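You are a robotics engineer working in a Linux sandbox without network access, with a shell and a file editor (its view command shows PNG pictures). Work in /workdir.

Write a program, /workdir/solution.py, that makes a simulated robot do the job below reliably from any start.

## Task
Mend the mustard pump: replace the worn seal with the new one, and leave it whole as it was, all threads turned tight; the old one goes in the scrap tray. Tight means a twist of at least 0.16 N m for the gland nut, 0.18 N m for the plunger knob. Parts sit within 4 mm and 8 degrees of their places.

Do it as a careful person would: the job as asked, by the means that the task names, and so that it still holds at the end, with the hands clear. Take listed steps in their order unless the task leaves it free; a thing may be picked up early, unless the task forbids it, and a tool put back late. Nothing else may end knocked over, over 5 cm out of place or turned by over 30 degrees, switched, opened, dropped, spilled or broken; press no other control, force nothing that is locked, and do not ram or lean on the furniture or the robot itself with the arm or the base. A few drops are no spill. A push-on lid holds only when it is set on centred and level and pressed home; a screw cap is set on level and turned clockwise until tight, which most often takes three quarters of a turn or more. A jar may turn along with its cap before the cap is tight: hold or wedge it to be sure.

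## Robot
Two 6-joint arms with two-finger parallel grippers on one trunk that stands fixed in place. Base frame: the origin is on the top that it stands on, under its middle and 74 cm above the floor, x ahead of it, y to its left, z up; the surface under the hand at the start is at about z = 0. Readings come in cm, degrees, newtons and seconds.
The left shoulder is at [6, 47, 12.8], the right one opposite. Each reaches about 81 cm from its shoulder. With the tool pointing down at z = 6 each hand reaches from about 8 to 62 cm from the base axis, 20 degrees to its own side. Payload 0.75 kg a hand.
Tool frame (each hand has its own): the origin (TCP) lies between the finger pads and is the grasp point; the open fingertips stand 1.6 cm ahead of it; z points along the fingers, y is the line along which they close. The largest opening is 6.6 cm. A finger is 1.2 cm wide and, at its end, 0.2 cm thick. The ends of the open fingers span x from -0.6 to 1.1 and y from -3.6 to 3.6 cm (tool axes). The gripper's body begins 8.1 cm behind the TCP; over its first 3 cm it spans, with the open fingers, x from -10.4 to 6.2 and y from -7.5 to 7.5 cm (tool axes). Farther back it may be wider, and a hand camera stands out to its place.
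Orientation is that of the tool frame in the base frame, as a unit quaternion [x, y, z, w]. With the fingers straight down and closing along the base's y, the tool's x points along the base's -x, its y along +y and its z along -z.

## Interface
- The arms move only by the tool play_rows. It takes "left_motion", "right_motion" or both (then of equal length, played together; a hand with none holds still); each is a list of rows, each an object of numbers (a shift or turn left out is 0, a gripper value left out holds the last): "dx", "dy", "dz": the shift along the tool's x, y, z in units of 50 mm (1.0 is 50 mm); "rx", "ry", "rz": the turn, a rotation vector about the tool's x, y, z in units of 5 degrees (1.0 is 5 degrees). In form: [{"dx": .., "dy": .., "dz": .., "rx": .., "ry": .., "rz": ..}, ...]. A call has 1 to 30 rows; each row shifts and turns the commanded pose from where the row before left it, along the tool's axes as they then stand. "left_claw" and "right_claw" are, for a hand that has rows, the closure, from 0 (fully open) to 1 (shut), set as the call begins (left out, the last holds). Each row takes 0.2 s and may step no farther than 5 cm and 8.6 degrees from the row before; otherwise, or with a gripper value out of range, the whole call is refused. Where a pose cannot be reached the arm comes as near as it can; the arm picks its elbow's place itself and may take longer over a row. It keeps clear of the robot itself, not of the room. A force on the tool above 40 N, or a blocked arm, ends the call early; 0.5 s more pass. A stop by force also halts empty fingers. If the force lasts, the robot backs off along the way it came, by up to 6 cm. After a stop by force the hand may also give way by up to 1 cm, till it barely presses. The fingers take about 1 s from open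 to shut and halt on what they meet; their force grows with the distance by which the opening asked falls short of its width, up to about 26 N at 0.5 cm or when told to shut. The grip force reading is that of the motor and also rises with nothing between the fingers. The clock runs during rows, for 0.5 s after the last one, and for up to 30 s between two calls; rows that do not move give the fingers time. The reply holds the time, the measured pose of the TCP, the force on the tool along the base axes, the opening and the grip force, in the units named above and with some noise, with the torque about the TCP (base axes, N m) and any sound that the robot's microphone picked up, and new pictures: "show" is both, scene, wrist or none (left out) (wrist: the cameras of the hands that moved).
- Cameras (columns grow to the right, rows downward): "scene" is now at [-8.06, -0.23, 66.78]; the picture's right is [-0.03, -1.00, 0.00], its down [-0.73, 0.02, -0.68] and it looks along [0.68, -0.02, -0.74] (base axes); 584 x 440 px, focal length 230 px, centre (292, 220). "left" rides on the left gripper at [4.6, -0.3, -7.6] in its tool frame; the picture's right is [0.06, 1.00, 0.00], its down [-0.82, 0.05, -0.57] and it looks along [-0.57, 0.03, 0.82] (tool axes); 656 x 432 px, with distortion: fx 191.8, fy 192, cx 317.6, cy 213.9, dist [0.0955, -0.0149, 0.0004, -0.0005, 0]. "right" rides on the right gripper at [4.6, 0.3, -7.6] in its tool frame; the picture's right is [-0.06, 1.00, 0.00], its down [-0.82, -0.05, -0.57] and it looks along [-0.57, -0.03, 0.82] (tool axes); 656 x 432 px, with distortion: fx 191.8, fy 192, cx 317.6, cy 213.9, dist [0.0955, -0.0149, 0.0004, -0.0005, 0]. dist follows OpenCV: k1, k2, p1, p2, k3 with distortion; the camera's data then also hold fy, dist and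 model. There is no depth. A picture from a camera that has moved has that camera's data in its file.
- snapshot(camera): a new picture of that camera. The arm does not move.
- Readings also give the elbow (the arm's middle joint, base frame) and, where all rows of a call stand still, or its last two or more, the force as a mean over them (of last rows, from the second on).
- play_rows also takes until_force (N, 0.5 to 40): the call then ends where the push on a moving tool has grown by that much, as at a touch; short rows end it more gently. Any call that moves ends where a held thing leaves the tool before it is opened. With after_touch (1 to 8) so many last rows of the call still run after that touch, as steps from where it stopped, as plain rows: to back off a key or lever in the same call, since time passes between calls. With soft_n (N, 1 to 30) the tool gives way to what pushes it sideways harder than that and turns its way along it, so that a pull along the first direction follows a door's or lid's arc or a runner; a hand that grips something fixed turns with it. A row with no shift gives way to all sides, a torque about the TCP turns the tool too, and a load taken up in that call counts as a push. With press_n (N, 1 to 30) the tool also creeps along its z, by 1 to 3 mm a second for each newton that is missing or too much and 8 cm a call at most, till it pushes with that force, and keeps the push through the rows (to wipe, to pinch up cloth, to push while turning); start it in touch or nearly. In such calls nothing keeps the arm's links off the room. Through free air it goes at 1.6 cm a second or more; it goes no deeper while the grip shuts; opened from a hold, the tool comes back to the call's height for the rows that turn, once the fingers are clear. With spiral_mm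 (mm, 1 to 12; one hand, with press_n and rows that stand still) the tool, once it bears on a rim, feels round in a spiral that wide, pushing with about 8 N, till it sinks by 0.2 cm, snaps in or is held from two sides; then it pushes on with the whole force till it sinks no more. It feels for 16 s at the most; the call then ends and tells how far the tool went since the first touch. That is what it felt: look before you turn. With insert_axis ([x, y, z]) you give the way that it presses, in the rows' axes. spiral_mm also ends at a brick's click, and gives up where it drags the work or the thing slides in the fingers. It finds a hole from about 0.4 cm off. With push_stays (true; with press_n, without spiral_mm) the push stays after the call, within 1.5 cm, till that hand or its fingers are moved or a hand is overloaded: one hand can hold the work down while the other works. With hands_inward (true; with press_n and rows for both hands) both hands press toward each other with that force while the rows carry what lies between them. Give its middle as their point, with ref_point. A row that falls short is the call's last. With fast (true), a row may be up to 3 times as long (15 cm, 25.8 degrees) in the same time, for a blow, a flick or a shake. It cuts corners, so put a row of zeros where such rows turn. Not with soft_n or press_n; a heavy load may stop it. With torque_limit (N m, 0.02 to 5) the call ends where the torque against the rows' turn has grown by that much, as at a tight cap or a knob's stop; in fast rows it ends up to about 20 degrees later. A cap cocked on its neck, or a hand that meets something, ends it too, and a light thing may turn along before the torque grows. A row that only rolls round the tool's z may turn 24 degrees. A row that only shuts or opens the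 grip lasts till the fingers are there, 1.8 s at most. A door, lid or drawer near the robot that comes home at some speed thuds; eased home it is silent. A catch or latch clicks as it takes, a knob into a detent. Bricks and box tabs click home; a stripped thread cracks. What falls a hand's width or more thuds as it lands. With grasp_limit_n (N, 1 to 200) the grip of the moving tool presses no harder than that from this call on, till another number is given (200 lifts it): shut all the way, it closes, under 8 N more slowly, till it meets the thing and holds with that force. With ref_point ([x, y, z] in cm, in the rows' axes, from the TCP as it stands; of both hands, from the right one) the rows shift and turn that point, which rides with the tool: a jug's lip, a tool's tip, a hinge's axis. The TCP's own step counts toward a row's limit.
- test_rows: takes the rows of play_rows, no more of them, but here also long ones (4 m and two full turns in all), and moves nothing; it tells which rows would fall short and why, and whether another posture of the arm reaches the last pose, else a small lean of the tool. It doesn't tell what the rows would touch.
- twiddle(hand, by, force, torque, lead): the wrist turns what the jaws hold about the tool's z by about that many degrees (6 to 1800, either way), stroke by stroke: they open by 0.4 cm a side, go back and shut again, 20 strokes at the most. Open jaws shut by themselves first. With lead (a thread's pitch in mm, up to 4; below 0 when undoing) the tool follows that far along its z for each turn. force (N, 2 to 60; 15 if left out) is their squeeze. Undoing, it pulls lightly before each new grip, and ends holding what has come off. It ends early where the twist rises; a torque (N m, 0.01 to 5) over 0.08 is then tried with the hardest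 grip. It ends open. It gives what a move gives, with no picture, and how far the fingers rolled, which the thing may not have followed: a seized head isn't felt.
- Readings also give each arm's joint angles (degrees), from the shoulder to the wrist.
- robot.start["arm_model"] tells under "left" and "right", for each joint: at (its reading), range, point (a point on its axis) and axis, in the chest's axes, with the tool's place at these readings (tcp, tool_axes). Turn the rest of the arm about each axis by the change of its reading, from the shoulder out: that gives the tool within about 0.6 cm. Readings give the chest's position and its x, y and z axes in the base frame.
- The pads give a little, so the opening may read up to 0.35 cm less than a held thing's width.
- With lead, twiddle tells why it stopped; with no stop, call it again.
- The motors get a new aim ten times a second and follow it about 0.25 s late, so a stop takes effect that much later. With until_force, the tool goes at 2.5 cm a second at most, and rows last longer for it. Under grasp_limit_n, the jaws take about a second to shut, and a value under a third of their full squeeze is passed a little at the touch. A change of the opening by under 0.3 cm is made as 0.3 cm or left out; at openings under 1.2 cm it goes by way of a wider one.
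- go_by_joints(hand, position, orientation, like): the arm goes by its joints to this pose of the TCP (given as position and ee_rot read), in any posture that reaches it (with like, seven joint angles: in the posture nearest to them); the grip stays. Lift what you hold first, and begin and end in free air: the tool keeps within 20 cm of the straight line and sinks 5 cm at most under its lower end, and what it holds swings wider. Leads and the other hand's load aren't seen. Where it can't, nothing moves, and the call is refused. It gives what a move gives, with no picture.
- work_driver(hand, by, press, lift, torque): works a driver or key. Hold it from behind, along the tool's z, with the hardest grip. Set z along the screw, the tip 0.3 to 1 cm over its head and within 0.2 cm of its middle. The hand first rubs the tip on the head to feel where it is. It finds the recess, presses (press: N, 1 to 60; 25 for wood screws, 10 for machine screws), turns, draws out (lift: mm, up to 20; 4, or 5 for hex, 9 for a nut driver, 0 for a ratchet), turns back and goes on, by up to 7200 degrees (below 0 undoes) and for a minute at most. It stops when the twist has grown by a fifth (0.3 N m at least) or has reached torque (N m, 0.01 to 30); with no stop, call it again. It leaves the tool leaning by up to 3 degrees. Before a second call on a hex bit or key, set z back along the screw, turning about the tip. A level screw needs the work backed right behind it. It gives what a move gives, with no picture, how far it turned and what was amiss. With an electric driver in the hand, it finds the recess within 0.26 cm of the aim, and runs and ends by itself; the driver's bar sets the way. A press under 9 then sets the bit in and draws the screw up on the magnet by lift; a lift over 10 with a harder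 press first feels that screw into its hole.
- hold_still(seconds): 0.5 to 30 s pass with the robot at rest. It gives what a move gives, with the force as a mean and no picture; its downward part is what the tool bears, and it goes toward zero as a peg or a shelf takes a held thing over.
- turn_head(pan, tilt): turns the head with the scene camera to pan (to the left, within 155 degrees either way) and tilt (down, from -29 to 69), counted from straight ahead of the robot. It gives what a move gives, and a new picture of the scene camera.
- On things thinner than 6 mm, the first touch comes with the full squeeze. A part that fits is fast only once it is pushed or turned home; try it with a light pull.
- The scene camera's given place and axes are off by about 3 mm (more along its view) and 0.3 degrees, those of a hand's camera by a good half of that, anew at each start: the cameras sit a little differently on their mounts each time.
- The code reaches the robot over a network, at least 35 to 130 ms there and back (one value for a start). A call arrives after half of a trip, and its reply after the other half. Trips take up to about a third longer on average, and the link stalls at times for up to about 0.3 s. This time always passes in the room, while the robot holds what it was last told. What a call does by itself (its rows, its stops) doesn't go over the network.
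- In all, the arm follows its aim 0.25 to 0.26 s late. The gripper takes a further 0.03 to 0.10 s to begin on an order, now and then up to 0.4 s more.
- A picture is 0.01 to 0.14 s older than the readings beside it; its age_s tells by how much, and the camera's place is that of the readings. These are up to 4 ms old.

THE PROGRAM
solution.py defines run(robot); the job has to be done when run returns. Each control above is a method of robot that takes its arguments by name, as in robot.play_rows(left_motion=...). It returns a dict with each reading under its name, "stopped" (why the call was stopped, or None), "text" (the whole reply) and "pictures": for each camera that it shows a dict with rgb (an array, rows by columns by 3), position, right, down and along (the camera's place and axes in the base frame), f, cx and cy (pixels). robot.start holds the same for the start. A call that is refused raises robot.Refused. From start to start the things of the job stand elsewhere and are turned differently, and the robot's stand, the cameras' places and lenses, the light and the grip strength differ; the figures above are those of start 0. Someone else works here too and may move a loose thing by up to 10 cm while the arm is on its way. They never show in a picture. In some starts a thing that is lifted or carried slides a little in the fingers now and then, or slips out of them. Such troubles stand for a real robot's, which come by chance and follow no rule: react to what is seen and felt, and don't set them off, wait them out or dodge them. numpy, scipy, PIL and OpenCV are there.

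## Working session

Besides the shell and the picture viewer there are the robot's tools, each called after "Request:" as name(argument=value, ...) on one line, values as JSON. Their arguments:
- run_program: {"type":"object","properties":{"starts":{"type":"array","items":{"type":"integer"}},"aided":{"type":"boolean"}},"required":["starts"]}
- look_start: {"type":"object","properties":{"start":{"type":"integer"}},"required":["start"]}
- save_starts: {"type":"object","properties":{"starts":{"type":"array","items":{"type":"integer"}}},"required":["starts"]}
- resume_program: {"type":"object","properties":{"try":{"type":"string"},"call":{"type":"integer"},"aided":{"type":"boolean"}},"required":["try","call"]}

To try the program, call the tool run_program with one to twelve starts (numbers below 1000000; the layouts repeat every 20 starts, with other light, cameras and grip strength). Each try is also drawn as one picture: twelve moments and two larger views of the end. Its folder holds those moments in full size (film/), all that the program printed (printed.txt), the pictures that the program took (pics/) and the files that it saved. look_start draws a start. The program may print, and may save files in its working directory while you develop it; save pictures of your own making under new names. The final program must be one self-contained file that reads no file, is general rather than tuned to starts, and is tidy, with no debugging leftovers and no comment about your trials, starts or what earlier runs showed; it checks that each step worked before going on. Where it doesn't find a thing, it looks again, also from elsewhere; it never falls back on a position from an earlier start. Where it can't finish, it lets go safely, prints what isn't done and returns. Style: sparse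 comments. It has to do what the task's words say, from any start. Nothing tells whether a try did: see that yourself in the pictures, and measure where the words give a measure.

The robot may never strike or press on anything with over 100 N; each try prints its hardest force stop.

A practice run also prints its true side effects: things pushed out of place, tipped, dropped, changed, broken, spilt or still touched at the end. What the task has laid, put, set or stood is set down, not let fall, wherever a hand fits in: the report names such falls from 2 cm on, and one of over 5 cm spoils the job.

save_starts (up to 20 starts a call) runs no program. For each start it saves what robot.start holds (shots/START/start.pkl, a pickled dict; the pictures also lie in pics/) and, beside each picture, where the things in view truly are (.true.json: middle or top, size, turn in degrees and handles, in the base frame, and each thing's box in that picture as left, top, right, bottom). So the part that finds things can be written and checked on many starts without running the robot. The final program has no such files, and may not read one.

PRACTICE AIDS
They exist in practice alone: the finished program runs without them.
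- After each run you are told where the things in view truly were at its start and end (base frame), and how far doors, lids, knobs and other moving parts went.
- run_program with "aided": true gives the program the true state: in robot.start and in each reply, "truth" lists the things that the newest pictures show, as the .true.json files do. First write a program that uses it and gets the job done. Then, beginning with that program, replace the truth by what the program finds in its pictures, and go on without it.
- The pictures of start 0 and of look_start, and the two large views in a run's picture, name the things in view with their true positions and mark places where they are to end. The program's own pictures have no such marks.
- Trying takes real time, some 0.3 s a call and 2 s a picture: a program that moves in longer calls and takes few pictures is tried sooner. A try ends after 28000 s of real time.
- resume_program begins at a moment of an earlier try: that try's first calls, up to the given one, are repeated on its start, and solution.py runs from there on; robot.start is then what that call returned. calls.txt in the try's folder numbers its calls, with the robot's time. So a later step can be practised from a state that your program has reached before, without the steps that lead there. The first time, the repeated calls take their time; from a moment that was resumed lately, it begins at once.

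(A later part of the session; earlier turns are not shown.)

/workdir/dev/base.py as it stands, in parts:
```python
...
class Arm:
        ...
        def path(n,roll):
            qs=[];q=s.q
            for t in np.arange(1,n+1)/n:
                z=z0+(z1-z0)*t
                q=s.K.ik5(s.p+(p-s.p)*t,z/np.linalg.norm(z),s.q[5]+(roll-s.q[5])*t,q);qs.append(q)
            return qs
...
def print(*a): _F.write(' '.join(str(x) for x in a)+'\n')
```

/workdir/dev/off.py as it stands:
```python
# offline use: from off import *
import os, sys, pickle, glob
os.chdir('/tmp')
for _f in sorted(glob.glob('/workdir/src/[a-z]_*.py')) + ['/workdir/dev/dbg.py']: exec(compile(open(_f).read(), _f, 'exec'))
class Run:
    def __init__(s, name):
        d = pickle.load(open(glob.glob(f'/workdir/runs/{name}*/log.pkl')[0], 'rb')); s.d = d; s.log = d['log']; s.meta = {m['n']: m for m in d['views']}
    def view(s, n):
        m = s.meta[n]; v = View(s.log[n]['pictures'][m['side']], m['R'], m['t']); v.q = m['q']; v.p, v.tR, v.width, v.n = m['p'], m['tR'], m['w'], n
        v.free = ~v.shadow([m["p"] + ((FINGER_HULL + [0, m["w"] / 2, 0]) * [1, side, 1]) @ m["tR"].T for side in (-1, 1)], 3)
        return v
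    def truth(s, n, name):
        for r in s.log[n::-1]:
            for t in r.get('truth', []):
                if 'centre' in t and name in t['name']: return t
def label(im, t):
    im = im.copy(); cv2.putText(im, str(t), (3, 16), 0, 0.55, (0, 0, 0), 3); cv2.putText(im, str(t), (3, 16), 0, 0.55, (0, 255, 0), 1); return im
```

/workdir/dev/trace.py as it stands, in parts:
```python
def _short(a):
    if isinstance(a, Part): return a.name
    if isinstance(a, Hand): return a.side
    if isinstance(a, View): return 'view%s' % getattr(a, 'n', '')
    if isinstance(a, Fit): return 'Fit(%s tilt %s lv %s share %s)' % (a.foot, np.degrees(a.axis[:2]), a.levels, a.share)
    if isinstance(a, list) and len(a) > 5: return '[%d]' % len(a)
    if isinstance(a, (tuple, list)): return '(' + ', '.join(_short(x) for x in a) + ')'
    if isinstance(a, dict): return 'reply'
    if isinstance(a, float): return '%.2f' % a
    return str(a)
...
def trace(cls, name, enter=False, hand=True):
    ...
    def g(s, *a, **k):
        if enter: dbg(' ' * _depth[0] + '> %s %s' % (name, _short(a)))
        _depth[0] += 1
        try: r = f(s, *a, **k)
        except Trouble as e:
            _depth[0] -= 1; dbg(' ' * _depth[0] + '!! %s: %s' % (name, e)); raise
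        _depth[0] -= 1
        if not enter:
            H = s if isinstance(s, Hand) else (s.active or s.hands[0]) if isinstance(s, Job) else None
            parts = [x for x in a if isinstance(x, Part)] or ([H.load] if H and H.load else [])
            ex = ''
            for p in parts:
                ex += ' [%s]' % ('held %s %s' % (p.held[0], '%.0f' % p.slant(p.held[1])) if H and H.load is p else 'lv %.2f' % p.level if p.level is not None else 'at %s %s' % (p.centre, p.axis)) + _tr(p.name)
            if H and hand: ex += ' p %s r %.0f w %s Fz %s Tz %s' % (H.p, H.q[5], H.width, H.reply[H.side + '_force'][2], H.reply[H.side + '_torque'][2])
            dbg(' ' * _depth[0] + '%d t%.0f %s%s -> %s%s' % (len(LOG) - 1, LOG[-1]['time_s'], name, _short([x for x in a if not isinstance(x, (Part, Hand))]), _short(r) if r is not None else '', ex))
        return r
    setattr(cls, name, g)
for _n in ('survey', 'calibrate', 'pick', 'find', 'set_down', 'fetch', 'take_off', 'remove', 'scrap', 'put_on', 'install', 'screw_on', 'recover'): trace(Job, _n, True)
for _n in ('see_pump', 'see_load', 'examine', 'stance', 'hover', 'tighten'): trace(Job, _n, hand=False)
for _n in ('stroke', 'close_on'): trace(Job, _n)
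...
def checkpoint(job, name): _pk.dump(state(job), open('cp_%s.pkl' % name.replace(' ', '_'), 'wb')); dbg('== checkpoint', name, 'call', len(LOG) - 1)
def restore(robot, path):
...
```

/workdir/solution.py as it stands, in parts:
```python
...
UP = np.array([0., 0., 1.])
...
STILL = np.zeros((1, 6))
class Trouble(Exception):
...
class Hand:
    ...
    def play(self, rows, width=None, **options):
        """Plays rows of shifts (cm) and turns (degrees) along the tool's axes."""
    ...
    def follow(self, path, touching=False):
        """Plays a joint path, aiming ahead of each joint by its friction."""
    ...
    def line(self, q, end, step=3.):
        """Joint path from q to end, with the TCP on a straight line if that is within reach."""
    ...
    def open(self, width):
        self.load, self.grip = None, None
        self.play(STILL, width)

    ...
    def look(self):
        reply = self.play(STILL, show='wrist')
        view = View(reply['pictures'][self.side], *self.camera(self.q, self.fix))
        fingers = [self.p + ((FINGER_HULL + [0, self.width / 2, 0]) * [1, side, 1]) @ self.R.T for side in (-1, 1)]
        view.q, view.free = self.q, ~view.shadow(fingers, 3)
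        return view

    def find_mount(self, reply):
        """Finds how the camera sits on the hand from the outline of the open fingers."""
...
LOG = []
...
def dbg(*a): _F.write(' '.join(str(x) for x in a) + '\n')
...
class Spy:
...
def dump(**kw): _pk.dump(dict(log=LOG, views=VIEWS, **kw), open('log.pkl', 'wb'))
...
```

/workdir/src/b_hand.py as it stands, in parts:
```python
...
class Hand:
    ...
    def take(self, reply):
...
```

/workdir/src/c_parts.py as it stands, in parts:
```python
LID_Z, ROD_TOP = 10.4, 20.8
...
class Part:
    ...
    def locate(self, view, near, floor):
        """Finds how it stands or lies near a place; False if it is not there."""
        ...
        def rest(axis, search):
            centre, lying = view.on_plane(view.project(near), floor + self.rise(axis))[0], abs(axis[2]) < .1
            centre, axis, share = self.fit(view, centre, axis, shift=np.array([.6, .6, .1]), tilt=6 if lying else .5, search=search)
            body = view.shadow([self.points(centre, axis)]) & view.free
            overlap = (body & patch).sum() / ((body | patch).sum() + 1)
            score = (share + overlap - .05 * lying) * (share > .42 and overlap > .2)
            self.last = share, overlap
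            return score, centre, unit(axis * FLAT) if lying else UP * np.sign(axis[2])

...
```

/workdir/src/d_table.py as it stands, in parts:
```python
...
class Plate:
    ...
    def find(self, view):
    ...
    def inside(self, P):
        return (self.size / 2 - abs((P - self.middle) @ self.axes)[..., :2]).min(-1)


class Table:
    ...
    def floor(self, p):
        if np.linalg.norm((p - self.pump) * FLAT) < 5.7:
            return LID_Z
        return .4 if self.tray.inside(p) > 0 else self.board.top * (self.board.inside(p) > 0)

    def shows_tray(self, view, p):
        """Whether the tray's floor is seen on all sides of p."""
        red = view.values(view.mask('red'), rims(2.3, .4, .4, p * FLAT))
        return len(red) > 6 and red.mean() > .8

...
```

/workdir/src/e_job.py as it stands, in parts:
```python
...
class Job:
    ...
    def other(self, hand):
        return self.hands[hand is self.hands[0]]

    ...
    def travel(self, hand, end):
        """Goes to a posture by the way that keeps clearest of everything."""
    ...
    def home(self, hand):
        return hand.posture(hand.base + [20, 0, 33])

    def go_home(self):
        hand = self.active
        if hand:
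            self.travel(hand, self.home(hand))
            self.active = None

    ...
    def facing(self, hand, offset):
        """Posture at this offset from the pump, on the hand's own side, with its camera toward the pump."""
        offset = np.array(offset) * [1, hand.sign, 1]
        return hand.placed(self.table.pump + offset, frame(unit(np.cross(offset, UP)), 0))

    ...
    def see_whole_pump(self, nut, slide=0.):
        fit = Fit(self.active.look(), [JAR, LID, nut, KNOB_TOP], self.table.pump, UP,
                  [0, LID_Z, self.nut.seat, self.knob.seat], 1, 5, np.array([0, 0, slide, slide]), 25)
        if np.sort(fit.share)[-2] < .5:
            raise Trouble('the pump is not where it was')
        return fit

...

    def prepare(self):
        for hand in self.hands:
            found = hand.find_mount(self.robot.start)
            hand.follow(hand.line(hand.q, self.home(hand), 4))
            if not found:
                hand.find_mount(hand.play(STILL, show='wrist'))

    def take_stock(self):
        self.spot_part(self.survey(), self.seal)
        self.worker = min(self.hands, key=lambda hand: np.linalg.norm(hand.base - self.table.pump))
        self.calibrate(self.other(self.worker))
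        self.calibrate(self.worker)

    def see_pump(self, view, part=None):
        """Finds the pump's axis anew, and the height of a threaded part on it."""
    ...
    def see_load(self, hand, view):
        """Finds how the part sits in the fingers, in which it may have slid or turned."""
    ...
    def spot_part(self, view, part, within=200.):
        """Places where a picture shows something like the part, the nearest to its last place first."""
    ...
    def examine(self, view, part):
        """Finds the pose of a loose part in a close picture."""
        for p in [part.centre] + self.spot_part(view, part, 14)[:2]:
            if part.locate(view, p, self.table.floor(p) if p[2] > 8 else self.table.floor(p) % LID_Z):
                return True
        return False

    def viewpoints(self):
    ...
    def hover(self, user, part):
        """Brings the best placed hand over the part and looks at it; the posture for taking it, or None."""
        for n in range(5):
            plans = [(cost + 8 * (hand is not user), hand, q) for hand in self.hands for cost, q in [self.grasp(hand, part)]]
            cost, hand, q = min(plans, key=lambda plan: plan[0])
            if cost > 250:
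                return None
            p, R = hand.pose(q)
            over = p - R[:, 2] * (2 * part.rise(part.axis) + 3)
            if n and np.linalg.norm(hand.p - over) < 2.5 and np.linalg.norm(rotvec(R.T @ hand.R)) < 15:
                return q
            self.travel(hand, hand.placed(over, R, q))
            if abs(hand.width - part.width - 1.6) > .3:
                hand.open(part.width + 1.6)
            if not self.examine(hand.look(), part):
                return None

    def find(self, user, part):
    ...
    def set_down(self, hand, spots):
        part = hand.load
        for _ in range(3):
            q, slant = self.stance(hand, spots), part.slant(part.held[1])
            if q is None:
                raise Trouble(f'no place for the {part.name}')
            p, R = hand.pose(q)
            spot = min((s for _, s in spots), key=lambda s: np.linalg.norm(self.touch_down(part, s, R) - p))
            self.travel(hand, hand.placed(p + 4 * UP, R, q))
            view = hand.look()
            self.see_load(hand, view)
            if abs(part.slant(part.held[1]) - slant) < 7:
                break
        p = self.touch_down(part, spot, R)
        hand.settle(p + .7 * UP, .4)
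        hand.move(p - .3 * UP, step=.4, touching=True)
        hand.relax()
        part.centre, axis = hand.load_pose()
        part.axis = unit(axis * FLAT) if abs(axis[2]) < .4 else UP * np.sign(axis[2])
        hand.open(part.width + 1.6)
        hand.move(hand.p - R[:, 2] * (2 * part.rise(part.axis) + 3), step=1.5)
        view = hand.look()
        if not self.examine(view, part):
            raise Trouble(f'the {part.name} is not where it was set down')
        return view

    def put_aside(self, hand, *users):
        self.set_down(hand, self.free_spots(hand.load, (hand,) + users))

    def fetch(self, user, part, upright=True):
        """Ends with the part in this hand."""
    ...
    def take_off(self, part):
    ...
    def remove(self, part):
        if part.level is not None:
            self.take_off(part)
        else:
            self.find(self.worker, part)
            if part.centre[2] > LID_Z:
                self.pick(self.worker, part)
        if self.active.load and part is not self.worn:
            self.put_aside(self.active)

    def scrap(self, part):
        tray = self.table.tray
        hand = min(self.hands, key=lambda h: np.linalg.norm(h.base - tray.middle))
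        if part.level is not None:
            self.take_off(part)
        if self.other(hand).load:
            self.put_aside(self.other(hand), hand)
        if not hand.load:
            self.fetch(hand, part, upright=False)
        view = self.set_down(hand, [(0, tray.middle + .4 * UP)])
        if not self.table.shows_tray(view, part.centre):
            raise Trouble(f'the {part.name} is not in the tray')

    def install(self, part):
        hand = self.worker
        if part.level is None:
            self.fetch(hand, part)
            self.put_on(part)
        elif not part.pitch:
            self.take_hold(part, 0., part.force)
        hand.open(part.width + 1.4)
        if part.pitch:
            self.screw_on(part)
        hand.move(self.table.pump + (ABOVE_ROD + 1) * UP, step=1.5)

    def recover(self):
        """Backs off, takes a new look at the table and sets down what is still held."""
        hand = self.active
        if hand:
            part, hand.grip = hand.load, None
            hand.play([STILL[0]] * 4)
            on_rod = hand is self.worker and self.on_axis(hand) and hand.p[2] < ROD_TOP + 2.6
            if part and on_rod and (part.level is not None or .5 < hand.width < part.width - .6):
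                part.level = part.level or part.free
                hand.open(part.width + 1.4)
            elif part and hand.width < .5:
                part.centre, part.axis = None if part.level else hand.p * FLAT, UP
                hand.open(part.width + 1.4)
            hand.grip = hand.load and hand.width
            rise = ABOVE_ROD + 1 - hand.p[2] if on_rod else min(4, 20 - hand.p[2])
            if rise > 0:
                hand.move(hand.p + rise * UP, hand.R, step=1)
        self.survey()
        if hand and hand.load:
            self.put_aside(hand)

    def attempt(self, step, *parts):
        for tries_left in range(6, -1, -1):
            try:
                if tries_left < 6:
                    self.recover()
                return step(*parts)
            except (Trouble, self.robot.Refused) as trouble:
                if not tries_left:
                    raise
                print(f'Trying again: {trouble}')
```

```bash
cd /workdir && python - <<'E'
p='src/e_job.py'; s=open(p).read()
s=s.replace('''        for p in [part.centre] + self.spot_part(view, part, 14)[:2]:
            if part.locate(view, p, self.table.floor(p) if p[2] > 8 else self.table.floor(p) % LID_Z):
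                return True
        return False
''','''        return any(part.locate(view, p, self.table.floor(p)) for p in [part.centre] + self.spot_part(view, part, 14)[:2])
''')
s=s.replace('''    def prepare(self):
        for hand in self.hands:
            found = hand.find_mount(self.robot.start)
            hand.follow(hand.line(hand.q, self.home(hand), 4))
            if not found:
                hand.find_mount(hand.play(STILL, show='wrist'))

    def take_stock(self):
        self.spot_part''','''    def take_stock(self):
        for hand in self.hands:
            found = hand.find_mount(self.robot.start)
            hand.follow(hand.line(hand.q, self.home(hand), 4))
            if not found:
                hand.find_mount(hand.play(STILL, show='wrist'))
        self.spot_part''')
s=s.replace('''            view = hand.look()
            self.see_load(hand, view)
            if abs(''','''            view = hand.look()
            if self.table.tray.inside(spot) > 0 and not self.table.shows_tray(view, spot):
                raise Trouble('the tray is not where it was')
            self.see_load(hand, view)
            if abs(''')
s=s.replace('''        view = hand.look()
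        if not self.examine(view, part):
            raise Trouble(f'the {part.name} is not where it was set down')
        return view
''','''        if not self.examine(hand.look(), part):
            raise Trouble(f'the {part.name} is not where it was set down')
''')
i=s.index("    def scrap(self, part):"); j=s.index("    def install(self")
s=s[:i]+'''    def scrap(self, part):
        tray = self.table.tray
        hand = min(self.hands, key=lambda h: np.linalg.norm(h.base - tray.middle))
        if part.level is not None:
            self.take_off(part)
        if self.other(hand).load:
            self.put_aside(self.other(hand), hand)
        if not hand.load:
            self.find(hand, part)
            if self.table.shows_tray(self.active.look(), part.centre):
                return
            self.fetch(hand, part, upright=False)
        self.set_down(hand, [(0, tray.middle + .4 * UP)])
        if not self.table.shows_tray(hand.look(), part.centre):
            raise Trouble(f'the {part.name} is not in the tray')

'''+s[j:]
s=s.replace('''    def recover(self):''','''    def inspect(self):
        self.travel(self.worker, self.facing(self.worker, (-6, 22, 26)))
        levels = self.see_whole_pump(self.nut.shape, .5).levels
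        for part, level in zip((self.nut, self.knob), levels[2:]):
            if abs(level - part.seat) > .4:
                raise Trouble(f'the {part.name} is not on its seat')
        self.scrap(self.worn)
        self.go_home()

    def recover(self):''')
i=s.index("    def attempt(self")
s=s[:i]+'''    def attempt(self, step, *parts):
        """Does a step, beginning again after trouble; False if it cannot be done."""
        for tries in range(7):
            try:
                if tries:
                    self.recover()
                step(*parts)
                return True
            except (Trouble, self.robot.Refused) as trouble:
                print(f'Trouble: {trouble}')
        return False

    def steps(self):
        return ([('finding the pump and the tray', self.take_stock)]
                + [(f'taking off the {p.name}', self.remove, p) for p in (self.knob, self.spring, self.nut, self.bush)]
                + [('putting the worn seal in the tray', self.scrap, self.worn)]
                + [(f'fitting the {p.name}', self.install, p) for p in (self.seal, self.bush, self.nut, self.spring, self.knob)]
                + [('the final check', self.inspect)])


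def run(robot):
    job = Job(robot)
    steps = job.steps()
    while steps and job.attempt(*steps[0][1:]):
        del steps[0]
    if steps:
        job.attempt(job.recover)
        job.attempt(job.go_home)
        print('Not done: ' + ', '.join(step[0] for step in steps))
    else:
        print('The pump is mended and the worn seal is in the tray.')
'''
s=s.replace('''        if self.active.load and part is not self.worn:
''','''        if self.active.load:
''')
open(p,'w').write(s)
p='src/d_table.py'; s=open(p).read()
s=s.replace("red.mean() > .8","red.mean() > .6")
open(p,'w').write(s)
p='src/c_parts.py'; s=open(p).read()
s=s.replace("            self.last = share, overlap\n","")
open(p,'w').write(s)
E
cat > dev/y1.py <<'E'
RESUME = None
_run = run
def run(robot):
    import traceback
    robot = Spy(robot); job = restore(robot, RESUME[0]) if RESUME else Job(robot)
    steps = job.steps()
    try:
        for i, st in enumerate(steps):
            if RESUME and i < RESUME[1]: continue
            checkpoint(job, '%d' % i); dbg('==== ', st[0])
            if not job.attempt(*st[1:]):
                job.attempt(job.recover); job.attempt(job.go_home); print('NOT DONE', st[0]); break
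            if i == 0: dbg('pump', job.table.pump, job.table.spout, 'seal', job.seal.centre, 'worker', job.worker.side)
        else: print('DONE')
        print('calls', len(LOG), 'time', LOG[-1]['time_s'])
    except Exception: print(traceback.format_exc())
    finally: dump()
E
python - <<'E'
p='/workdir/dev/trace.py'; s=open(p).read()
s=s.replace("ex += ' [%s]' % (","ex += ' s%.2f' % getattr(p, 'score', 0) * (name == 'examine') + ' [%s]' % (")
s=s.replace("'screw_on', 'recover')","'screw_on', 'recover', 'inspect')").replace("('see_pump', 'see_load',","('see_whole_pump', 'see_pump', 'see_load',")
s=s.replace("    if isinstance(a, dict): return 'reply'","    if isinstance(a, dict): return 'reply'\n    if isinstance(a, Shape): return 'shape'")
open(p,'w').write(s)
E
dev/mk.sh dev/trace.py dev/y1.py && python -c "import ast;ast.parse(open('/workdir/solution.py').read())"; python -m pyflakes solution.py 2>/dev/null | head
```

```text
(no output)
```

Request:
run_program(starts=[0,3], aided=true)

```text
start 0: the program ran to its end; ended at 551 s after 280 calls; force stops 0; side effects: none; picture: runs/028_start0/film.png
truly, at the start (base frame, cm): new seal middle [36.1, -32.2, 0.5], turned -52.0 degrees; return spring middle [29.5, -3.0, 17.3], turned -90.0 degrees; gland nut middle [29.5, -3.0, 13.4], turned -90.0 degrees; plunger knob middle [29.5, -3.0, 20.4], turned -90.0 degrees; scrap tray top [26.5, 25.0, 0.4], turned -90.0 degrees; mustard pump middle [27.3, -3.0, 10.4], turned -90.0 degrees; peg board middle [26.5, -27.0, 0.8], turned -90.0 degrees; leaflet middle [60.4, -23.6, 13.3], turned -98.0 degrees; scrap tray middle [26.5, 25.0, 1.3], turned -90.0 degrees
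truly, at the end (base frame, cm): new seal middle [36.1, -32.2, 0.5], turned -52.0 degrees; guide bush middle [18.4, -26.2, 1.6], turned -92.0 degrees; return spring middle [37.7, -21.8, 2.0], turned -89.0 degrees; gland nut middle [10.5, -15.7, 1.9], turned -67.0 degrees; plunger knob middle [19.5, -17.2, 1.1], turned -65.0 degrees; worn seal middle [18.4, -26.2, 0.5], turned -92.0 degrees; scrap tray top [26.5, 25.0, 0.4], turned -90.0 degrees; peg board middle [26.5, -27.0, 0.8], turned -90.0 degrees; scrap tray middle [26.5, 25.0, 1.3], turned -90.0 degrees
Trouble: the spring is not where it was set down
Trouble: the fingers closed to 3.17 cm, which is not the worn seal
Trouble: the fingers closed to 2.1 cm, which is not the worn seal
Trouble: the fingers closed to 2.12 cm, which is not the worn seal
Trouble: the fingers closed to 3.15 cm, which is not the worn seal
Trouble: the fingers closed to 1.27 cm, which is not the worn seal
Trouble: the fingers closed to 2.08 cm, which is not the worn seal
Trouble: the fingers closed to 3.17 cm, which is not the worn seal
NOT DONE putting the worn seal in the tray
calls 281 time 551.0

start 3: the program ran to its end; ended at 966 s after 511 calls; force stops 0; side effects: none; picture: runs/028_start3/film.png
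truly, at the start (base frame, cm): new seal middle [38.2, -7.8, 0.5], turned 36.0 degrees; return spring middle [24.5, -8.0, 17.3], turned -90.0 degrees; gland nut middle [24.5, -8.0, 13.4], turned -90.0 degrees; plunger knob middle [24.5, -8.0, 20.4], turned -90.0 degrees; scrap tray top [21.5, 20.0, 0.4], turned -90.0 degrees; mustard pump middle [22.3, -8.0, 10.4], turned -90.0 degrees; peg board middle [21.5, -32.0, 0.8], turned -90.0 degrees; leaflet middle [52.4, -36.6, 13.3], turned -104.0 degrees
truly, at the end (base frame, cm): return spring middle [24.6, -8.3, 17.3], turned -97.0 degrees; gland nut middle [24.7, -8.3, 13.4], turned -80.0 degrees; plunger knob middle [24.7, -8.3, 20.4], turned -105.0 degrees; worn seal middle [21.6, 19.4, 0.9], turned 3.0 degrees; scrap tray top [21.6, 19.9, 0.4], turned -90.0 degrees; leaflet middle [52.4, -36.6, 13.3], turned -104.0 degrees; peg board middle [21.5, -32.0, 0.8], turned -90.0 degrees; scrap tray middle [21.6, 19.9, 1.3], turned -90.0 degrees
Trouble: the fingers closed to 3.04 cm, which is not the worn seal
Trouble: the right arm was stopped: stopped in row 4 (right hand): the held thing left the tool; the commanded pose is now the measured one
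DONE
calls 512 time 965.8
```

```bash
cd /workdir; cut -c1-250 runs/028_start0/dbg.txt | grep -v "see_pump\|open(" | head -120
```

```text
== checkpoint 0 call 0
====  finding the pump and the tray
> survey ()
> calibrate (left)
 5 t10 see_whole_pump(shape) -> Fit([32.04 -1.68 -1.03] tilt [-4.24 -3.51] lv [-0.  10.4 11.5 19.3] share [1.   0.88 0.95 0.69])
 7 t13 see_whole_pump(shape) -> Fit([29.85 -2.69 -0.88] tilt [-3.86 -2.23] lv [-0.  10.4 11.5 19.3] share [1.   0.56 0.97 0.  ])
 9 t16 see_whole_pump(shape) -> Fit([31.4  -2.82  0.23] tilt [-4.52 -2.01] lv [-0.  10.4 11.5 19.3] share [1.   1.   0.98 0.72])
  cal left [-1.97 -0.5   0.22  4.92  0.13 -0.56 -0.    0.   -0.   -0.07 -0.11 -0.07] misfit 0.000 [array([1.  , 0.88, 0.95, 0.69]), array([1.  , 0.56, 0.97, 0.  ]), array([1.  , 1.  , 0.98, 0.72])]
> calibrate (right)
 12 t24 see_whole_pump(shape) -> Fit([29.62 -3.24 -0.66] tilt [-0.94  2.18] lv [-0.  10.4 11.5 19.3] share [0.94 0.71 0.93 1.  ])
 14 t27 see_whole_pump(shape) -> Fit([29.14 -3.02 -0.26] tilt [-0.67  0.34] lv [-0.  10.4 11.5 19.3] share [0.96 0.81 0.97 0.  ])
 16 t33 see_whole_pump(shape) -> Fit([30.03 -3.09 -0.33] tilt [-1.15  0.34] lv [ 0.  10.4 11.5 19.3] share [0.   1.   0.89 0.99])
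 18 t39 see_whole_pump(shape) -> Fit([29.89 -3.38 -0.32] tilt [-0.94  0.87] lv [ 0.  10.4 11.5 19.3] share [0.   0.96 1.   1.  ])
 20 t45 see_whole_pump(shape) -> Fit([29.75 -3.14 -0.3 ] tilt [-0.68  0.48] lv [ 0.  10.4 11.5 19.3] share [0.   0.96 1.   1.  ])
  cal right [-0.64 -0.65  0.62  1.05 -0.05  1.24 -0.02  0.   -0.01 -0.21  0.13  0.08] misfit 0.010 [array([0.94, 0.71, 0.93, 1.  ]), array([0.96, 0.81, 0.97, 0.  ]), array([0.  , 1.  , 0.89, 0.99]), array([0.  , 0.96, 1.  , 1.  ]), array([0.  , 0.96,
pump [29.6  -3.25  0.  ] [-1.   -0.03  0.  ] seal [ 37.03 -31.89   0.5 ] worker right
== checkpoint 1 call 20
====  taking off the plunger knob
> remove (plunger knob)
 > take_off (plunger knob)
   26 t54 close_on([29.6  -3.24 20.28], [0. 0. 1.], 200) ->  [held [-0.02 -0.    0.88] -0] T[29.5, -3.0, 20.4]/0/-90.0 p [29.63 -3.22 21.16] r 160 w 4.03 Fz 0.0 Tz 0.0
  28 t58 stroke(-1, 200) -> reply [held [-0.02 -0.    0.88] -0] T[29.5, -3.0, 20.5]/0/-130.0 p [29.66 -3.26 21.23] r -160 w 4.0 Fz -1.3 Tz -0.01
   32 t65 close_on([29.65 -3.31 20.31], [0. 0. 1.], 200) ->  [held [0.07 0.   1.07] -0] T[29.5, -3.0, 20.5]/0/-130.0 p [29.6  -3.37 21.38] r 159 w 4.1 Fz -3.1 Tz 0.03
  34 t70 stroke(-1, 200) -> reply [held [0.07 0.   1.07] -0] T[29.5, -3.0, 20.6]/0/-171.0 p [29.55 -3.33 21.42] r -160 w 4.1 Fz 4.9 Tz -0.01
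   39 t78 close_on([29.64 -3.28 20.44], [0. 0. 1.], 200) ->  [held [0.01 0.   0.97] 0] T[29.5, -3.0, 20.6]/0/-171.0 p [29.59 -3.28 21.4 ] r 159 w 3.98 Fz 2.0 Tz 0.06
  41 t83 stroke(-1, 200) -> reply [held [0.01 0.   0.97] 0] T[29.5, -3.0, 20.7]/0/148.0 p [29.6  -3.31 21.49] r -160 w 3.98 Fz -2.8 Tz -0.02
   45 t90 close_on([29.63 -3.32 20.54], [0. 0. 1.], 200) ->  [held [0.02 0.   0.97] 0] T[29.5, -3.0, 20.7]/0/148.0 p [29.6  -3.34 21.51] r 160 w 4.08 Fz -0.1 Tz -0.02
  47 t95 stroke(-1, 200) -> reply [held [0.02 0.   0.97] 0] T[29.5, -3.0, 20.8]/0/107.0 p [29.58 -3.32 21.58] r -160 w 4.05 Fz -3.8 Tz -0.05
   52 t103 close_on([29.65 -3.31 20.66], [0. 0. 1.], 200) ->  [held [-0.08  0.    0.99] 0] T[29.5, -3.0, 20.8]/0/107.0 p [29.64 -3.23 21.65] r 160 w 4.08 Fz 2.6 Tz -0.05
  54 t108 stroke(-1, 200) -> reply [held [-0.08  0.    0.99] 0] T[29.5, -3.1, 21.0]/0/66.0 p [29.65 -3.3  21.77] r -160 w 4.08 Fz -3.9 Tz -0.06
   58 t115 close_on([29.63 -3.32 20.76], [0. 0. 1.], 200) ->  [held [0.1  0.   0.95] 0] T[29.5, -3.0, 20.9]/0/66.0 p [29.62 -3.42 21.71] r 160 w 3.98 Fz 10.5 Tz 0.01
  60 t120 stroke(-1, 200) -> reply [held [0.1  0.   0.95] 0] T[29.5, -3.0, 21.0]/0/26.0 p [29.54 -3.39 21.8 ] r -160 w 3.98 Fz -2.5 Tz -0.04
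   65 t128 close_on([29.65 -3.31 20.89], [0. 0. 1.], 200) ->  [held [-0.01  0.    1.07] -0] T[29.5, -3.0, 21.0]/0/26.0 p [29.6  -3.29 21.96] r 160 w 4.08 Fz 0.2 Tz 0.05
  67 t132 stroke(-1, 200) -> reply [held [-0.01  0.    1.07] -0] T[29.5, -3.1, 21.1]/1/-14.0 p [29.58 -3.33 22.03] r -160 w 4.08 Fz -0.3 Tz -0.01
   71 t140 close_on([29.6  -3.33 20.95], [0. 0. 1.], 200) ->  [held [ 0.05 -0.    0.88] 0] T[29.5, -3.0, 21.1]/0/-15.0 p [29.62 -3.39 21.84] r 160 w 4.08 Fz 10.1 Tz 0.05
  73 t144 stroke(-1, 200) -> reply [held [ 0.05 -0.    0.88] 0] T[29.5, -3.1, 21.2]/1/-55.0 p [29.49 -3.44 21.88] r -160 w 4.08 Fz -1.9 Tz -0.02
  74 touch to [29.49 -3.44 23.18] err [ 0.04 -0.06  0.02] Fz -9.6
 > set_down (right, [20])
  75 t147 stance([20]) -> [  66.1     8.46  123.14   -1.05   48.53 -145.83] [held [ 0.05 -0.    0.88] 0] T[29.5, -3.0, 23.2]/0/-55.0
  77 t156 see_load(view77) -> 0.99 [held [0.16 0.02 0.6 ] 1] T[19.5, -17.6, 5.2]/1/-65.0
  80 touch to [ 19.36 -17.56   1.41] err [ 0.04 -0.05  0.31] Fz 15.1
  84 t165 examine(view84) -> True s1.57 [at [ 19.45 -17.52   0.91] [0. 0. 1.]] T[19.5, -17.2, 1.1]/0/-65.0
== checkpoint 2 call 84
====  taking off the spring
> remove (spring)
 > take_off (spring)
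  92 t180 close_on([29.57 -3.29 17.25], [0. 0. 1.], 10) ->  [held [-0.04 -0.    0.68] -0] T[29.3, -3.0, 17.4]/0/-89.0 p [29.48 -3.29 17.93] r -1 w 2.1 Fz 2.2 Tz -0.01
 > set_down (right, [20])
  93 t183 stance([20]) -> [ 39.05  19.39 104.5   -1.05  56.25 -22.88] [held [-0.04 -0.    0.68] -0] T[29.5, -3.1, 24.1]/0/-89.0
  95 t189 see_load(view95) -> 1.00 [held [-0.18  0.    0.71] -0] T[37.5, -22.1, 6.3]/0/-90.0
  97 touch to [ 37.41 -22.16   2.36] err [0.12 0.14 0.14] Fz 4.8
  101 t196 examine(view101) -> False s0.00 [at [ 37.7  -21.91   1.82] [0. 0. 1.]] T[37.7, -21.8, 2.0]/0/-89.0
 !! set_down: the spring is not where it was set down
!! remove: the spring is not where it was set down
> recover ()
 > survey ()
> remove (spring)
 > find (right, spring)
   107 t215 examine(view107) -> True s1.10 [at [ 37.63 -22.08   1.9 ] [0. 0. 1.]] T[37.7, -21.8, 2.0]/0/-89.0
  107 t215 hover() -> [ 38.56  19.93 103.8   -1.05  56.41  46.63] [at [ 37.63 -22.08   1.9 ] [0. 0. 1.]] T[37.7, -21.8, 2.0]/0/-89.0
== checkpoint 3 call 107
====  taking off the gland nut
> remove (gland nut)
 > take_off (gland nut)
   114 t234 close_on([29.62 -3.32 13.32], [0. 0. 1.], 200) ->  [held [-0.04  0.    0.48] -0] T[29.5, -3.0, 13.4]/0/-90.0 p [29.63 -3.27 13.8 ] r 161 w 4.2 Fz 4.6 Tz -0.01
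  116 t238 stroke(-1, 200) -> reply [held [-0.04  0.    0.48] -0] T[29.5, -3.0, 13.6]/0/-130.0 p [29.66 -3.3  13.91] r -159 w 4.2 Fz 0.9 Tz -0.05
   121 t247 close_on([29.63 -3.29 13.53], [0. 0. 1.], 200) ->  [held [0.07 0.   0.54] 0] T[29.5, -3.0, 13.6]/0/-130.0 p [29.59 -3.36 14.07] r 160 w 4.3 Fz 2.4 Tz -0.01
  123 t251 stroke(-1, 200) -> reply [held [0.07 0.   0.54] 0] T[29.5, -3.0, 13.8]/0/-171.0 p [29.59 -3.33 14.21] r -159 w 4.3 Fz 1.3 Tz -0.02
   127 t258 close_on([29.63 -3.31 13.71], [0. 0. 1.], 200) ->  [held [0.08 0.   0.45] 0] T[29.5, -3.0, 13.8]/0/-171.0 p [29.57 -3.39 14.16] r 160 w 4.17 Fz 0.0 Tz 0.01
  129 t262 stroke(-1, 200) -> reply [held [0.08 0.   0.45] 0] T[29.5, -3.0, 14.0]/0/147.0 p [29.56 -3.35 14.29] r -160 w 4.17 Fz -0.1 Tz -0.1
   137 t276 close_on([29.63 -3.32 13.9 ], [0. 0. 1.], 200) ->  [held [0.07 0.   0.52] -0] T[29.5, -3.0, 14.0]/0/148.0 p [29.61 -3.38 14.42] r 159 w 4.28 Fz 1.4 Tz -0.03
  139 t280 stroke(-1, 200) -> reply [held [0.07 0.   0.52] -0] T[29.5, -3.0, 14.1]/0/107.0 p [29.55 -3.34 14.57] r -160 w 4.28 Fz 2.7 Tz -0.09
   144 t290 close_on([29.64 -3.32 14.06], [0. 0. 1.], 200) ->  [held [0.06 0.   0.47] -0] T[29.5, -3.0, 14.1]/0/107.0 p [29.61 -3.37 14.53] r 159 w 4.28 Fz 8.2 Tz 0.04
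  146 t294 stroke(-1, 200) -> reply [held [0.06 0.   0.47] -0] T[29.5, -3.0, 14.3]/0/66.0 p [29.57 -3.33 14.71] r -160 w 4.28 Fz -2.2 Tz -0.07
   151 t303 close_on([29.63 -3.34 14.23], [0. 0. 1.], 200) ->  [held [-0.04 -0.    0.42] 0] T[29.5, -3.0, 14.3]/0/66.0 p [29.64 -3.3  14.65] r 159 w 4.15 Fz 1.5 Tz 0.02
  153 t307 stroke(-1, 200) -> reply [held [-0.04 -0.    0.42] 0] T[29.5, -3.0, 14.5]/0/25.0 p [29.62 -3.3  14.81] r -160 w 4.15 Fz 1.9 Tz 0.02
   160 t318 close_on([29.63 -3.33 14.4 ], [0. 0. 1.], 200) ->  [held [-0.01  0.    0.54] -0] T[29.5, -3.0, 14.5]/0/25.0 p [29.61 -3.31 14.94] r 160 w 4.28 Fz 0.0 Tz 0.01
  162 t323 stroke(-1, 200) -> reply [held [-0.01  0.    0.54] -0] T[29.5, -3.0, 14.6]/0/-16.0 p [29.62 -3.31 15.04] r -160 w 4.28 Fz -3.4 Tz -0.02
   166 t330 close_on([29.64 -3.33 14.54], [0. 0. 1.], 200) ->  [held [-0.03  0.    0.56] -0] T[29.5, -3.0, 14.6]/0/-16.0 p [29.64 -3.3  15.09] r 159 w 4.25 Fz -0.5 Tz 0.03
  168 t334 stroke(-1, 200) -> reply [held [-0.03  0.    0.56] -0] T[29.5, -3.1, 14.8]/0/-56.0 p [29.63 -3.31 15.23] r -161 w 4.25 Fz -1.3 Tz -0.01
  169 touch to [29.63 -3.31 16.53] err [ 0.09 -0.    0.1 ] Fz -6.3
 > set_down (right, [20])
  170 t338 stance([20]) -> [  82.33    6.01  125.05   -1.05   49.08 -129.6 ] [held [-0.03  0.    0.56] -0] T[29.6, -2.9, 24.0]/0/-56.0
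  172 t345 see_load(view172) -> 1.00 [held [0.02 0.02 0.31] 0] T[10.6, -15.8, 6.1]/0/-67.0
  174 touch to [ 10.47 -15.99   1.91] err [0.16 0.04 0.33] Fz 17.2
  178 t353 examine(view178) -> True s1.53 [at [ 10.64 -15.94   1.99] [0. 0. 1.]] T[10.5, -15.7, 1.9]/0/-67.0
== checkpoint 4 call 178
====  taking off the bush
> remove (bush)
 > take_off (bush)
  185 t367 close_on([29.64 -3.3  14.3 ], [0. 0. 1.], 10) ->  [held [ 0.03 -0.    0.77] 0] T[29.4, -3.0, 14.3]/0/-90.0 p [29.6  -3.23 15.07] r -1 w 2.65 Fz 0.5 Tz 0.0
 > set_down (right, [20])
  186 t370 stance([20]) -> [ 60.3   -5.04 141.03  -1.05  44.15  -1.64] [held [ 0.03 -0.    0.77] 0] T[29.5, -3.0, 23.1]/0/-92.0
  188 t376 see_load(view188) -> 0.90 [held [0.08 0.01 0.64] 1] T[18.1, -26.5, 4.9]/9/-92.0
  190 touch to [ 18.05 -26.44   1.41] err [0.25 0.06 0.26] Fz 19.0
  194 t384 examine(view194) -> True s1.41 [at [ 18.38 -26.26   1.25] [ 0.36  0.93 -0.  ]] T[18.4, -26.2, 1.6]/0/-92.0
== checkpoint 5 call 194
====  putting the worn seal in the tray
> scrap (worn seal)
 > take_off (worn seal)
  !! close_on: the fingers closed to 3.17 cm, which is not the worn seal
 !! take_off: the fingers closed to 3.17 cm, which is not the worn seal
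!! scrap: the fingers closed to 3.17 cm, which is not the worn seal
> recover ()
 > survey ()
> scrap (worn seal)
 > take_off (worn seal)
  !! close_on: the fingers closed to 2.1 cm, which is not the worn seal
 !! take_off: the fingers closed to 2.1 cm, which is not the worn seal
!! scrap: the fingers closed to 2.1 cm, which is not the worn seal
> recover ()
 > survey ()
> scrap (worn seal)
 > take_off (worn seal)
  !! close_on: the fingers closed to 2.12 cm, which is not the worn seal
 !! take_off: the fingers closed to 2.12 cm, which is not the worn seal
!! scrap: the fingers closed to 2.12 cm, which is not the worn seal
> recover ()
 > survey ()
> scrap (worn seal)
```

View /workdir/runs/028_start0/film.png

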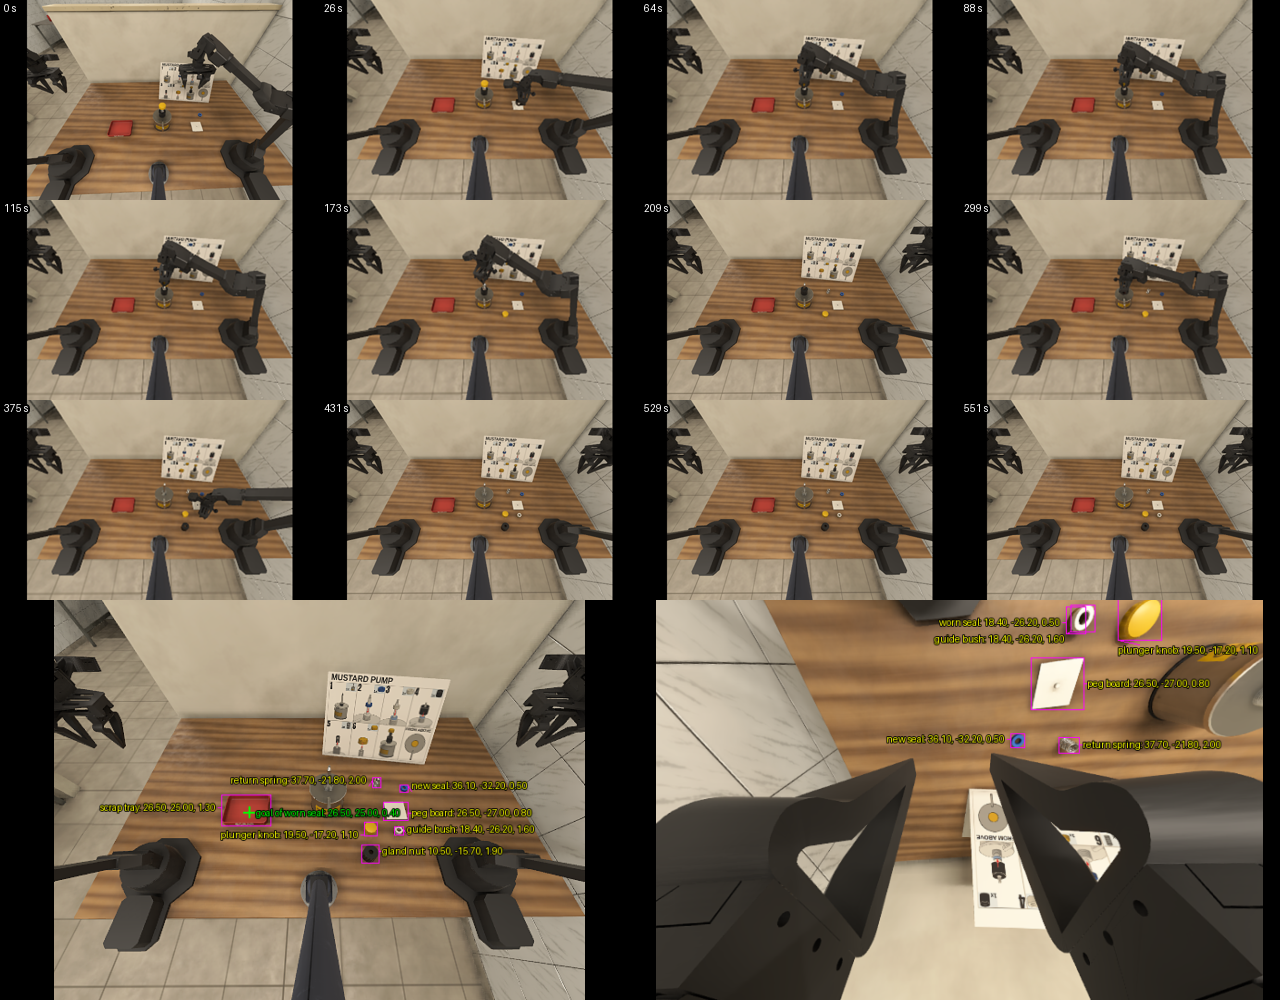

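```bash
cd /workdir && grep -n "" runs/028_start0/dbg.txt | sed -n '/taking off the bush/,/recover/p' | cut -c1-220 | head -24; sed -n 180,203p runs/028_start0/calls.txt | cut -c1-200; cat > /tmp/c1.py <<'E'
import sys; sys.path.insert(0,'/workdir/dev')
from off import *
r=Run(sys.argv[1]); cp=pickle.load(open(sorted(glob.glob(f'/workdir/runs/{sys.argv[1]}*/cp_1.pkl'))[0],'rb'))
class Rb: start=r.log[0]
J=Job(Rb); H=[h for h in J.hands if h.side==sys.argv[2]][0]; H.fix=cp['hands'][H.side=='right']['fix']
for n in range(int(sys.argv[3]),int(sys.argv[4])):
    l=H.take(r.log[n]); print(n,l['time_s'],H.p,H.q,H.width,l[H.side+'_force'],l[H.side+'_torque'][2],l['stopped'] or '')
E
python /tmp/c1.py 028_start0 right 178 203
```

```text
127:====  taking off the bush
128:> remove (bush)
129: > take_off (bush)
130:  180 t361 open(3.93) ->  p [29.36 -3.16 23.64] r -0 w 3.95 Fz 6.3 Tz -0.04
131:  181 t362 see_pump(view181) -> Fit([29.61 -3.31 -0.  ] tilt [0.02 0.07] lv [10.4] share [0.93]) [lv 13.70] T[29.5, -3.0, 14.3]/0/-90.0
132:  183 t364 see_pump(view183) -> Fit([29.64 -3.32  0.03] tilt [-0.    0.06] lv [10.4] share [0.82]) [lv 13.70] T[29.5, -3.0, 14.3]/0/-90.0
133:  185 t367 close_on([29.64 -3.3  14.3 ], [0. 0. 1.], 10) ->  [held [ 0.03 -0.    0.77] 0] T[29.4, -3.0, 14.3]/0/-90.0 p [29.6  -3.23 15.07] r -1 w 2.65 Fz 0.5 Tz 0.0
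134: > set_down (right, [20])
135:  186 t370 stance([20]) -> [ 60.3   -5.04 141.03  -1.05  44.15  -1.64] [held [ 0.03 -0.    0.77] 0] T[29.5, -3.0, 23.1]/0/-92.0
136:  188 t376 see_load(view188) -> 0.90 [held [0.08 0.01 0.64] 1] T[18.1, -26.5, 4.9]/9/-92.0
137:  190 touch to [ 18.05 -26.44   1.41] err [0.25 0.06 0.26] Fz 19.0
138:  192 t382 open(4.03) ->  p [ 18.33 -26.43   1.68] r -2 w 4.03 Fz -1.2 Tz 0.02
139:  194 t384 examine(view194) -> True s1.41 [at [ 18.38 -26.26   1.25] [ 0.36  0.93 -0.  ]] T[18.4, -26.2, 1.6]/0/-92.0
140:== checkpoint 5 call 194
141:====  putting the worn seal in the tray
142:> scrap (worn seal)
143: > take_off (worn seal)
144:  196 t390 see_pump(view196) -> Fit([29.61 -3.33 -0.02] tilt [-0.    0.07] lv [10.4] share [0.97]) [lv 12.70] T[18.4, -26.2, 0.5]/0/-92.0
145:  198 t392 see_pump(view198) -> Fit([29.63 -3.31  0.02] tilt [-0.04  0.01] lv [10.4] share [0.8]) [lv 12.70] T[18.4, -26.2, 0.5]/0/-92.0
146:   202 t398 open(4.23) ->  p [29.6  -3.31 14.36] r 0 w 4.28 Fz -1.4 Tz -0.03
147:  !! close_on: the fingers closed to 3.17 cm, which is not the worn seal
148: !! take_off: the fingers closed to 3.17 cm, which is not the worn seal
149:!! scrap: the fingers closed to 3.17 cm, which is not the worn seal
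150:> recover ()
180 361.1 s play_rows
181 361.9 s play_rows
182 363.2 s play_rows
183 364.0 s play_rows
184 365.5 s play_rows
185 367.0 s play_rows
186 370.1 s play_rows
187 375.2 s play_rows
188 376.0 s play_rows
189 378.6 s play_rows
190 379.9 s play_rows
191 380.9 s play_rows
192 382.3 s play_rows
193 383.5 s play_rows
194 384.2 s play_rows
195 389.0 s play_rows
196 389.8 s play_rows
197 391.1 s play_rows
198 391.8 s play_rows
199 393.4 s play_rows
200 394.8 s play_rows
201 396.1 s play_rows
202 397.9 s play_rows
203 399.3 s play_rows
178 352.9 [ 10.64 -16.06   9.29] [  82.12   -2.    119.41   -1.1    62.4  -130.11] 5.85 [-0.2, 1.4, -7.4] 0.01 
179 359.7 [29.35 -3.21 23.63] [ 62.37  32.72  40.81  -0.52 106.9   -0.42] 5.85 [-10.3, -17.9, -9.4] 0.0 
180 361.1 [29.36 -3.16 23.64] [ 62.37  33.01  40.29  -0.49 107.19  -0.31] 3.95 [3.0, 5.6, 6.3] -0.04 
181 361.9 [29.36 -3.15 23.62] [ 62.37  33.02  40.3   -0.49 107.19  -0.31] 3.95 [2.9, 5.6, 5.0] 0.02 
182 363.2 [29.66 -3.19 17.18] [62.05 30.03 57.87 -0.51 92.45 -0.99] 3.95 [10.3, 21.4, 3.5] 0.01 
183 364.0 [29.77 -3.2  17.19] [62.05 30.   57.9  -0.82 92.31 -0.99] 3.95 [10.5, 18.8, 4.1] 0.0 
184 365.5 [29.56 -3.24 15.36] [62.28 29.62 62.03 -0.9  88.52 -0.99] 3.95 [0.8, 2.3, 4.6] 0.0 
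185 367.0 [29.6  -3.23 15.07] [62.29 29.99 61.97 -1.01 88.58 -0.8 ] 2.65 [-7.0, -12.8, 0.5] 0.0 
186 370.1 [29.65 -3.26 23.86] [ 62.21  33.72  38.6   -0.99 108.39  -0.69] 2.65 [-9.2, -18.9, -10.4] 0.04 
187 375.2 [ 18.13 -26.68   5.57] [ 59.91 -11.38 137.92  -1.21  53.59  -1.91] 2.62 [0.5, 1.5, 4.4] -0.08 
188 376.0 [ 18.13 -26.69   5.52] [ 59.89 -11.3  137.97  -1.2   53.49  -1.99] 2.62 [0.7, 0.9, 5.0] -0.03 
189 378.6 [ 18.19 -26.53   2.38] [ 60.12  -6.3  140.66  -1.49  45.49  -1.49] 2.65 [1.4, 0.8, 6.1] -0.01 
190 379.9 [ 18.3  -26.39   1.67] [ 59.89  -4.86 140.94  -1.19  43.61  -2.09] 2.65 [1.5, -0.9, 19.0] 0.06 
191 380.9 [ 18.28 -26.39   1.67] [ 59.88  -4.9  140.98  -1.11  43.57  -2.3 ] 2.65 [1.1, 3.3, -4.8] 0.08 
192 382.3 [ 18.33 -26.43   1.68] [ 59.67  -4.86 140.93  -1.02  43.7   -2.3 ] 4.03 [-0.9, -2.8, -1.2] 0.02 
193 383.5 [ 18.34 -26.39   6.04] [ 59.49 -11.86 137.28  -0.69  53.95  -2.79] 4.03 [1.2, 0.3, -8.5] 0.01 
194 384.2 [ 18.35 -26.41   6.13] [ 59.46 -11.97 137.18  -0.72  54.19  -2.79] 4.03 [0.5, 0.3, -7.9] 0.04 
195 389.0 [29.3  -3.26 23.43] [ 62.61  32.91  40.88  -1.08 107.16  -0.  ] 4.03 [-9.0, -18.1, -8.8] 0.03 
196 389.8 [29.31 -3.22 23.51] [ 62.61  33.14  40.31  -1.08 107.48  -0.  ] 4.03 [-8.9, -18.2, -9.9] 0.04 
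197 391.1 [29.52 -3.38 15.73] [62.35 30.   60.69 -1.17 90.38 -0.39] 4.03 [9.5, 19.5, 3.5] -0.03 
198 391.8 [29.52 -3.39 15.76] [62.35 29.9  60.79 -1.19 90.28 -0.39] 4.03 [9.6, 19.2, 4.0] -0.02 
199 393.4 [29.52 -3.04 14.43] [62.36 29.98 63.2  -0.7  86.86 -0.89] 4.03 [1.1, 1.7, 5.4] -0.03 
200 394.8 [29.58 -3.26 14.43] [62.37 29.69 63.69 -1.21 86.79 -0.  ] 4.03 [0.8, 1.9, 5.3] 0.0 
201 396.1 [29.61 -3.29 14.36] [62.28 29.75 63.73 -1.1  86.8   0.01] 3.17 [-2.6, -6.6, 1.7] 0.03 
202 397.9 [29.6  -3.31 14.36] [62.29 29.77 63.69 -1.11 86.9   0.01] 4.28 [-1.9, -3.7, -1.4] -0.03 
```

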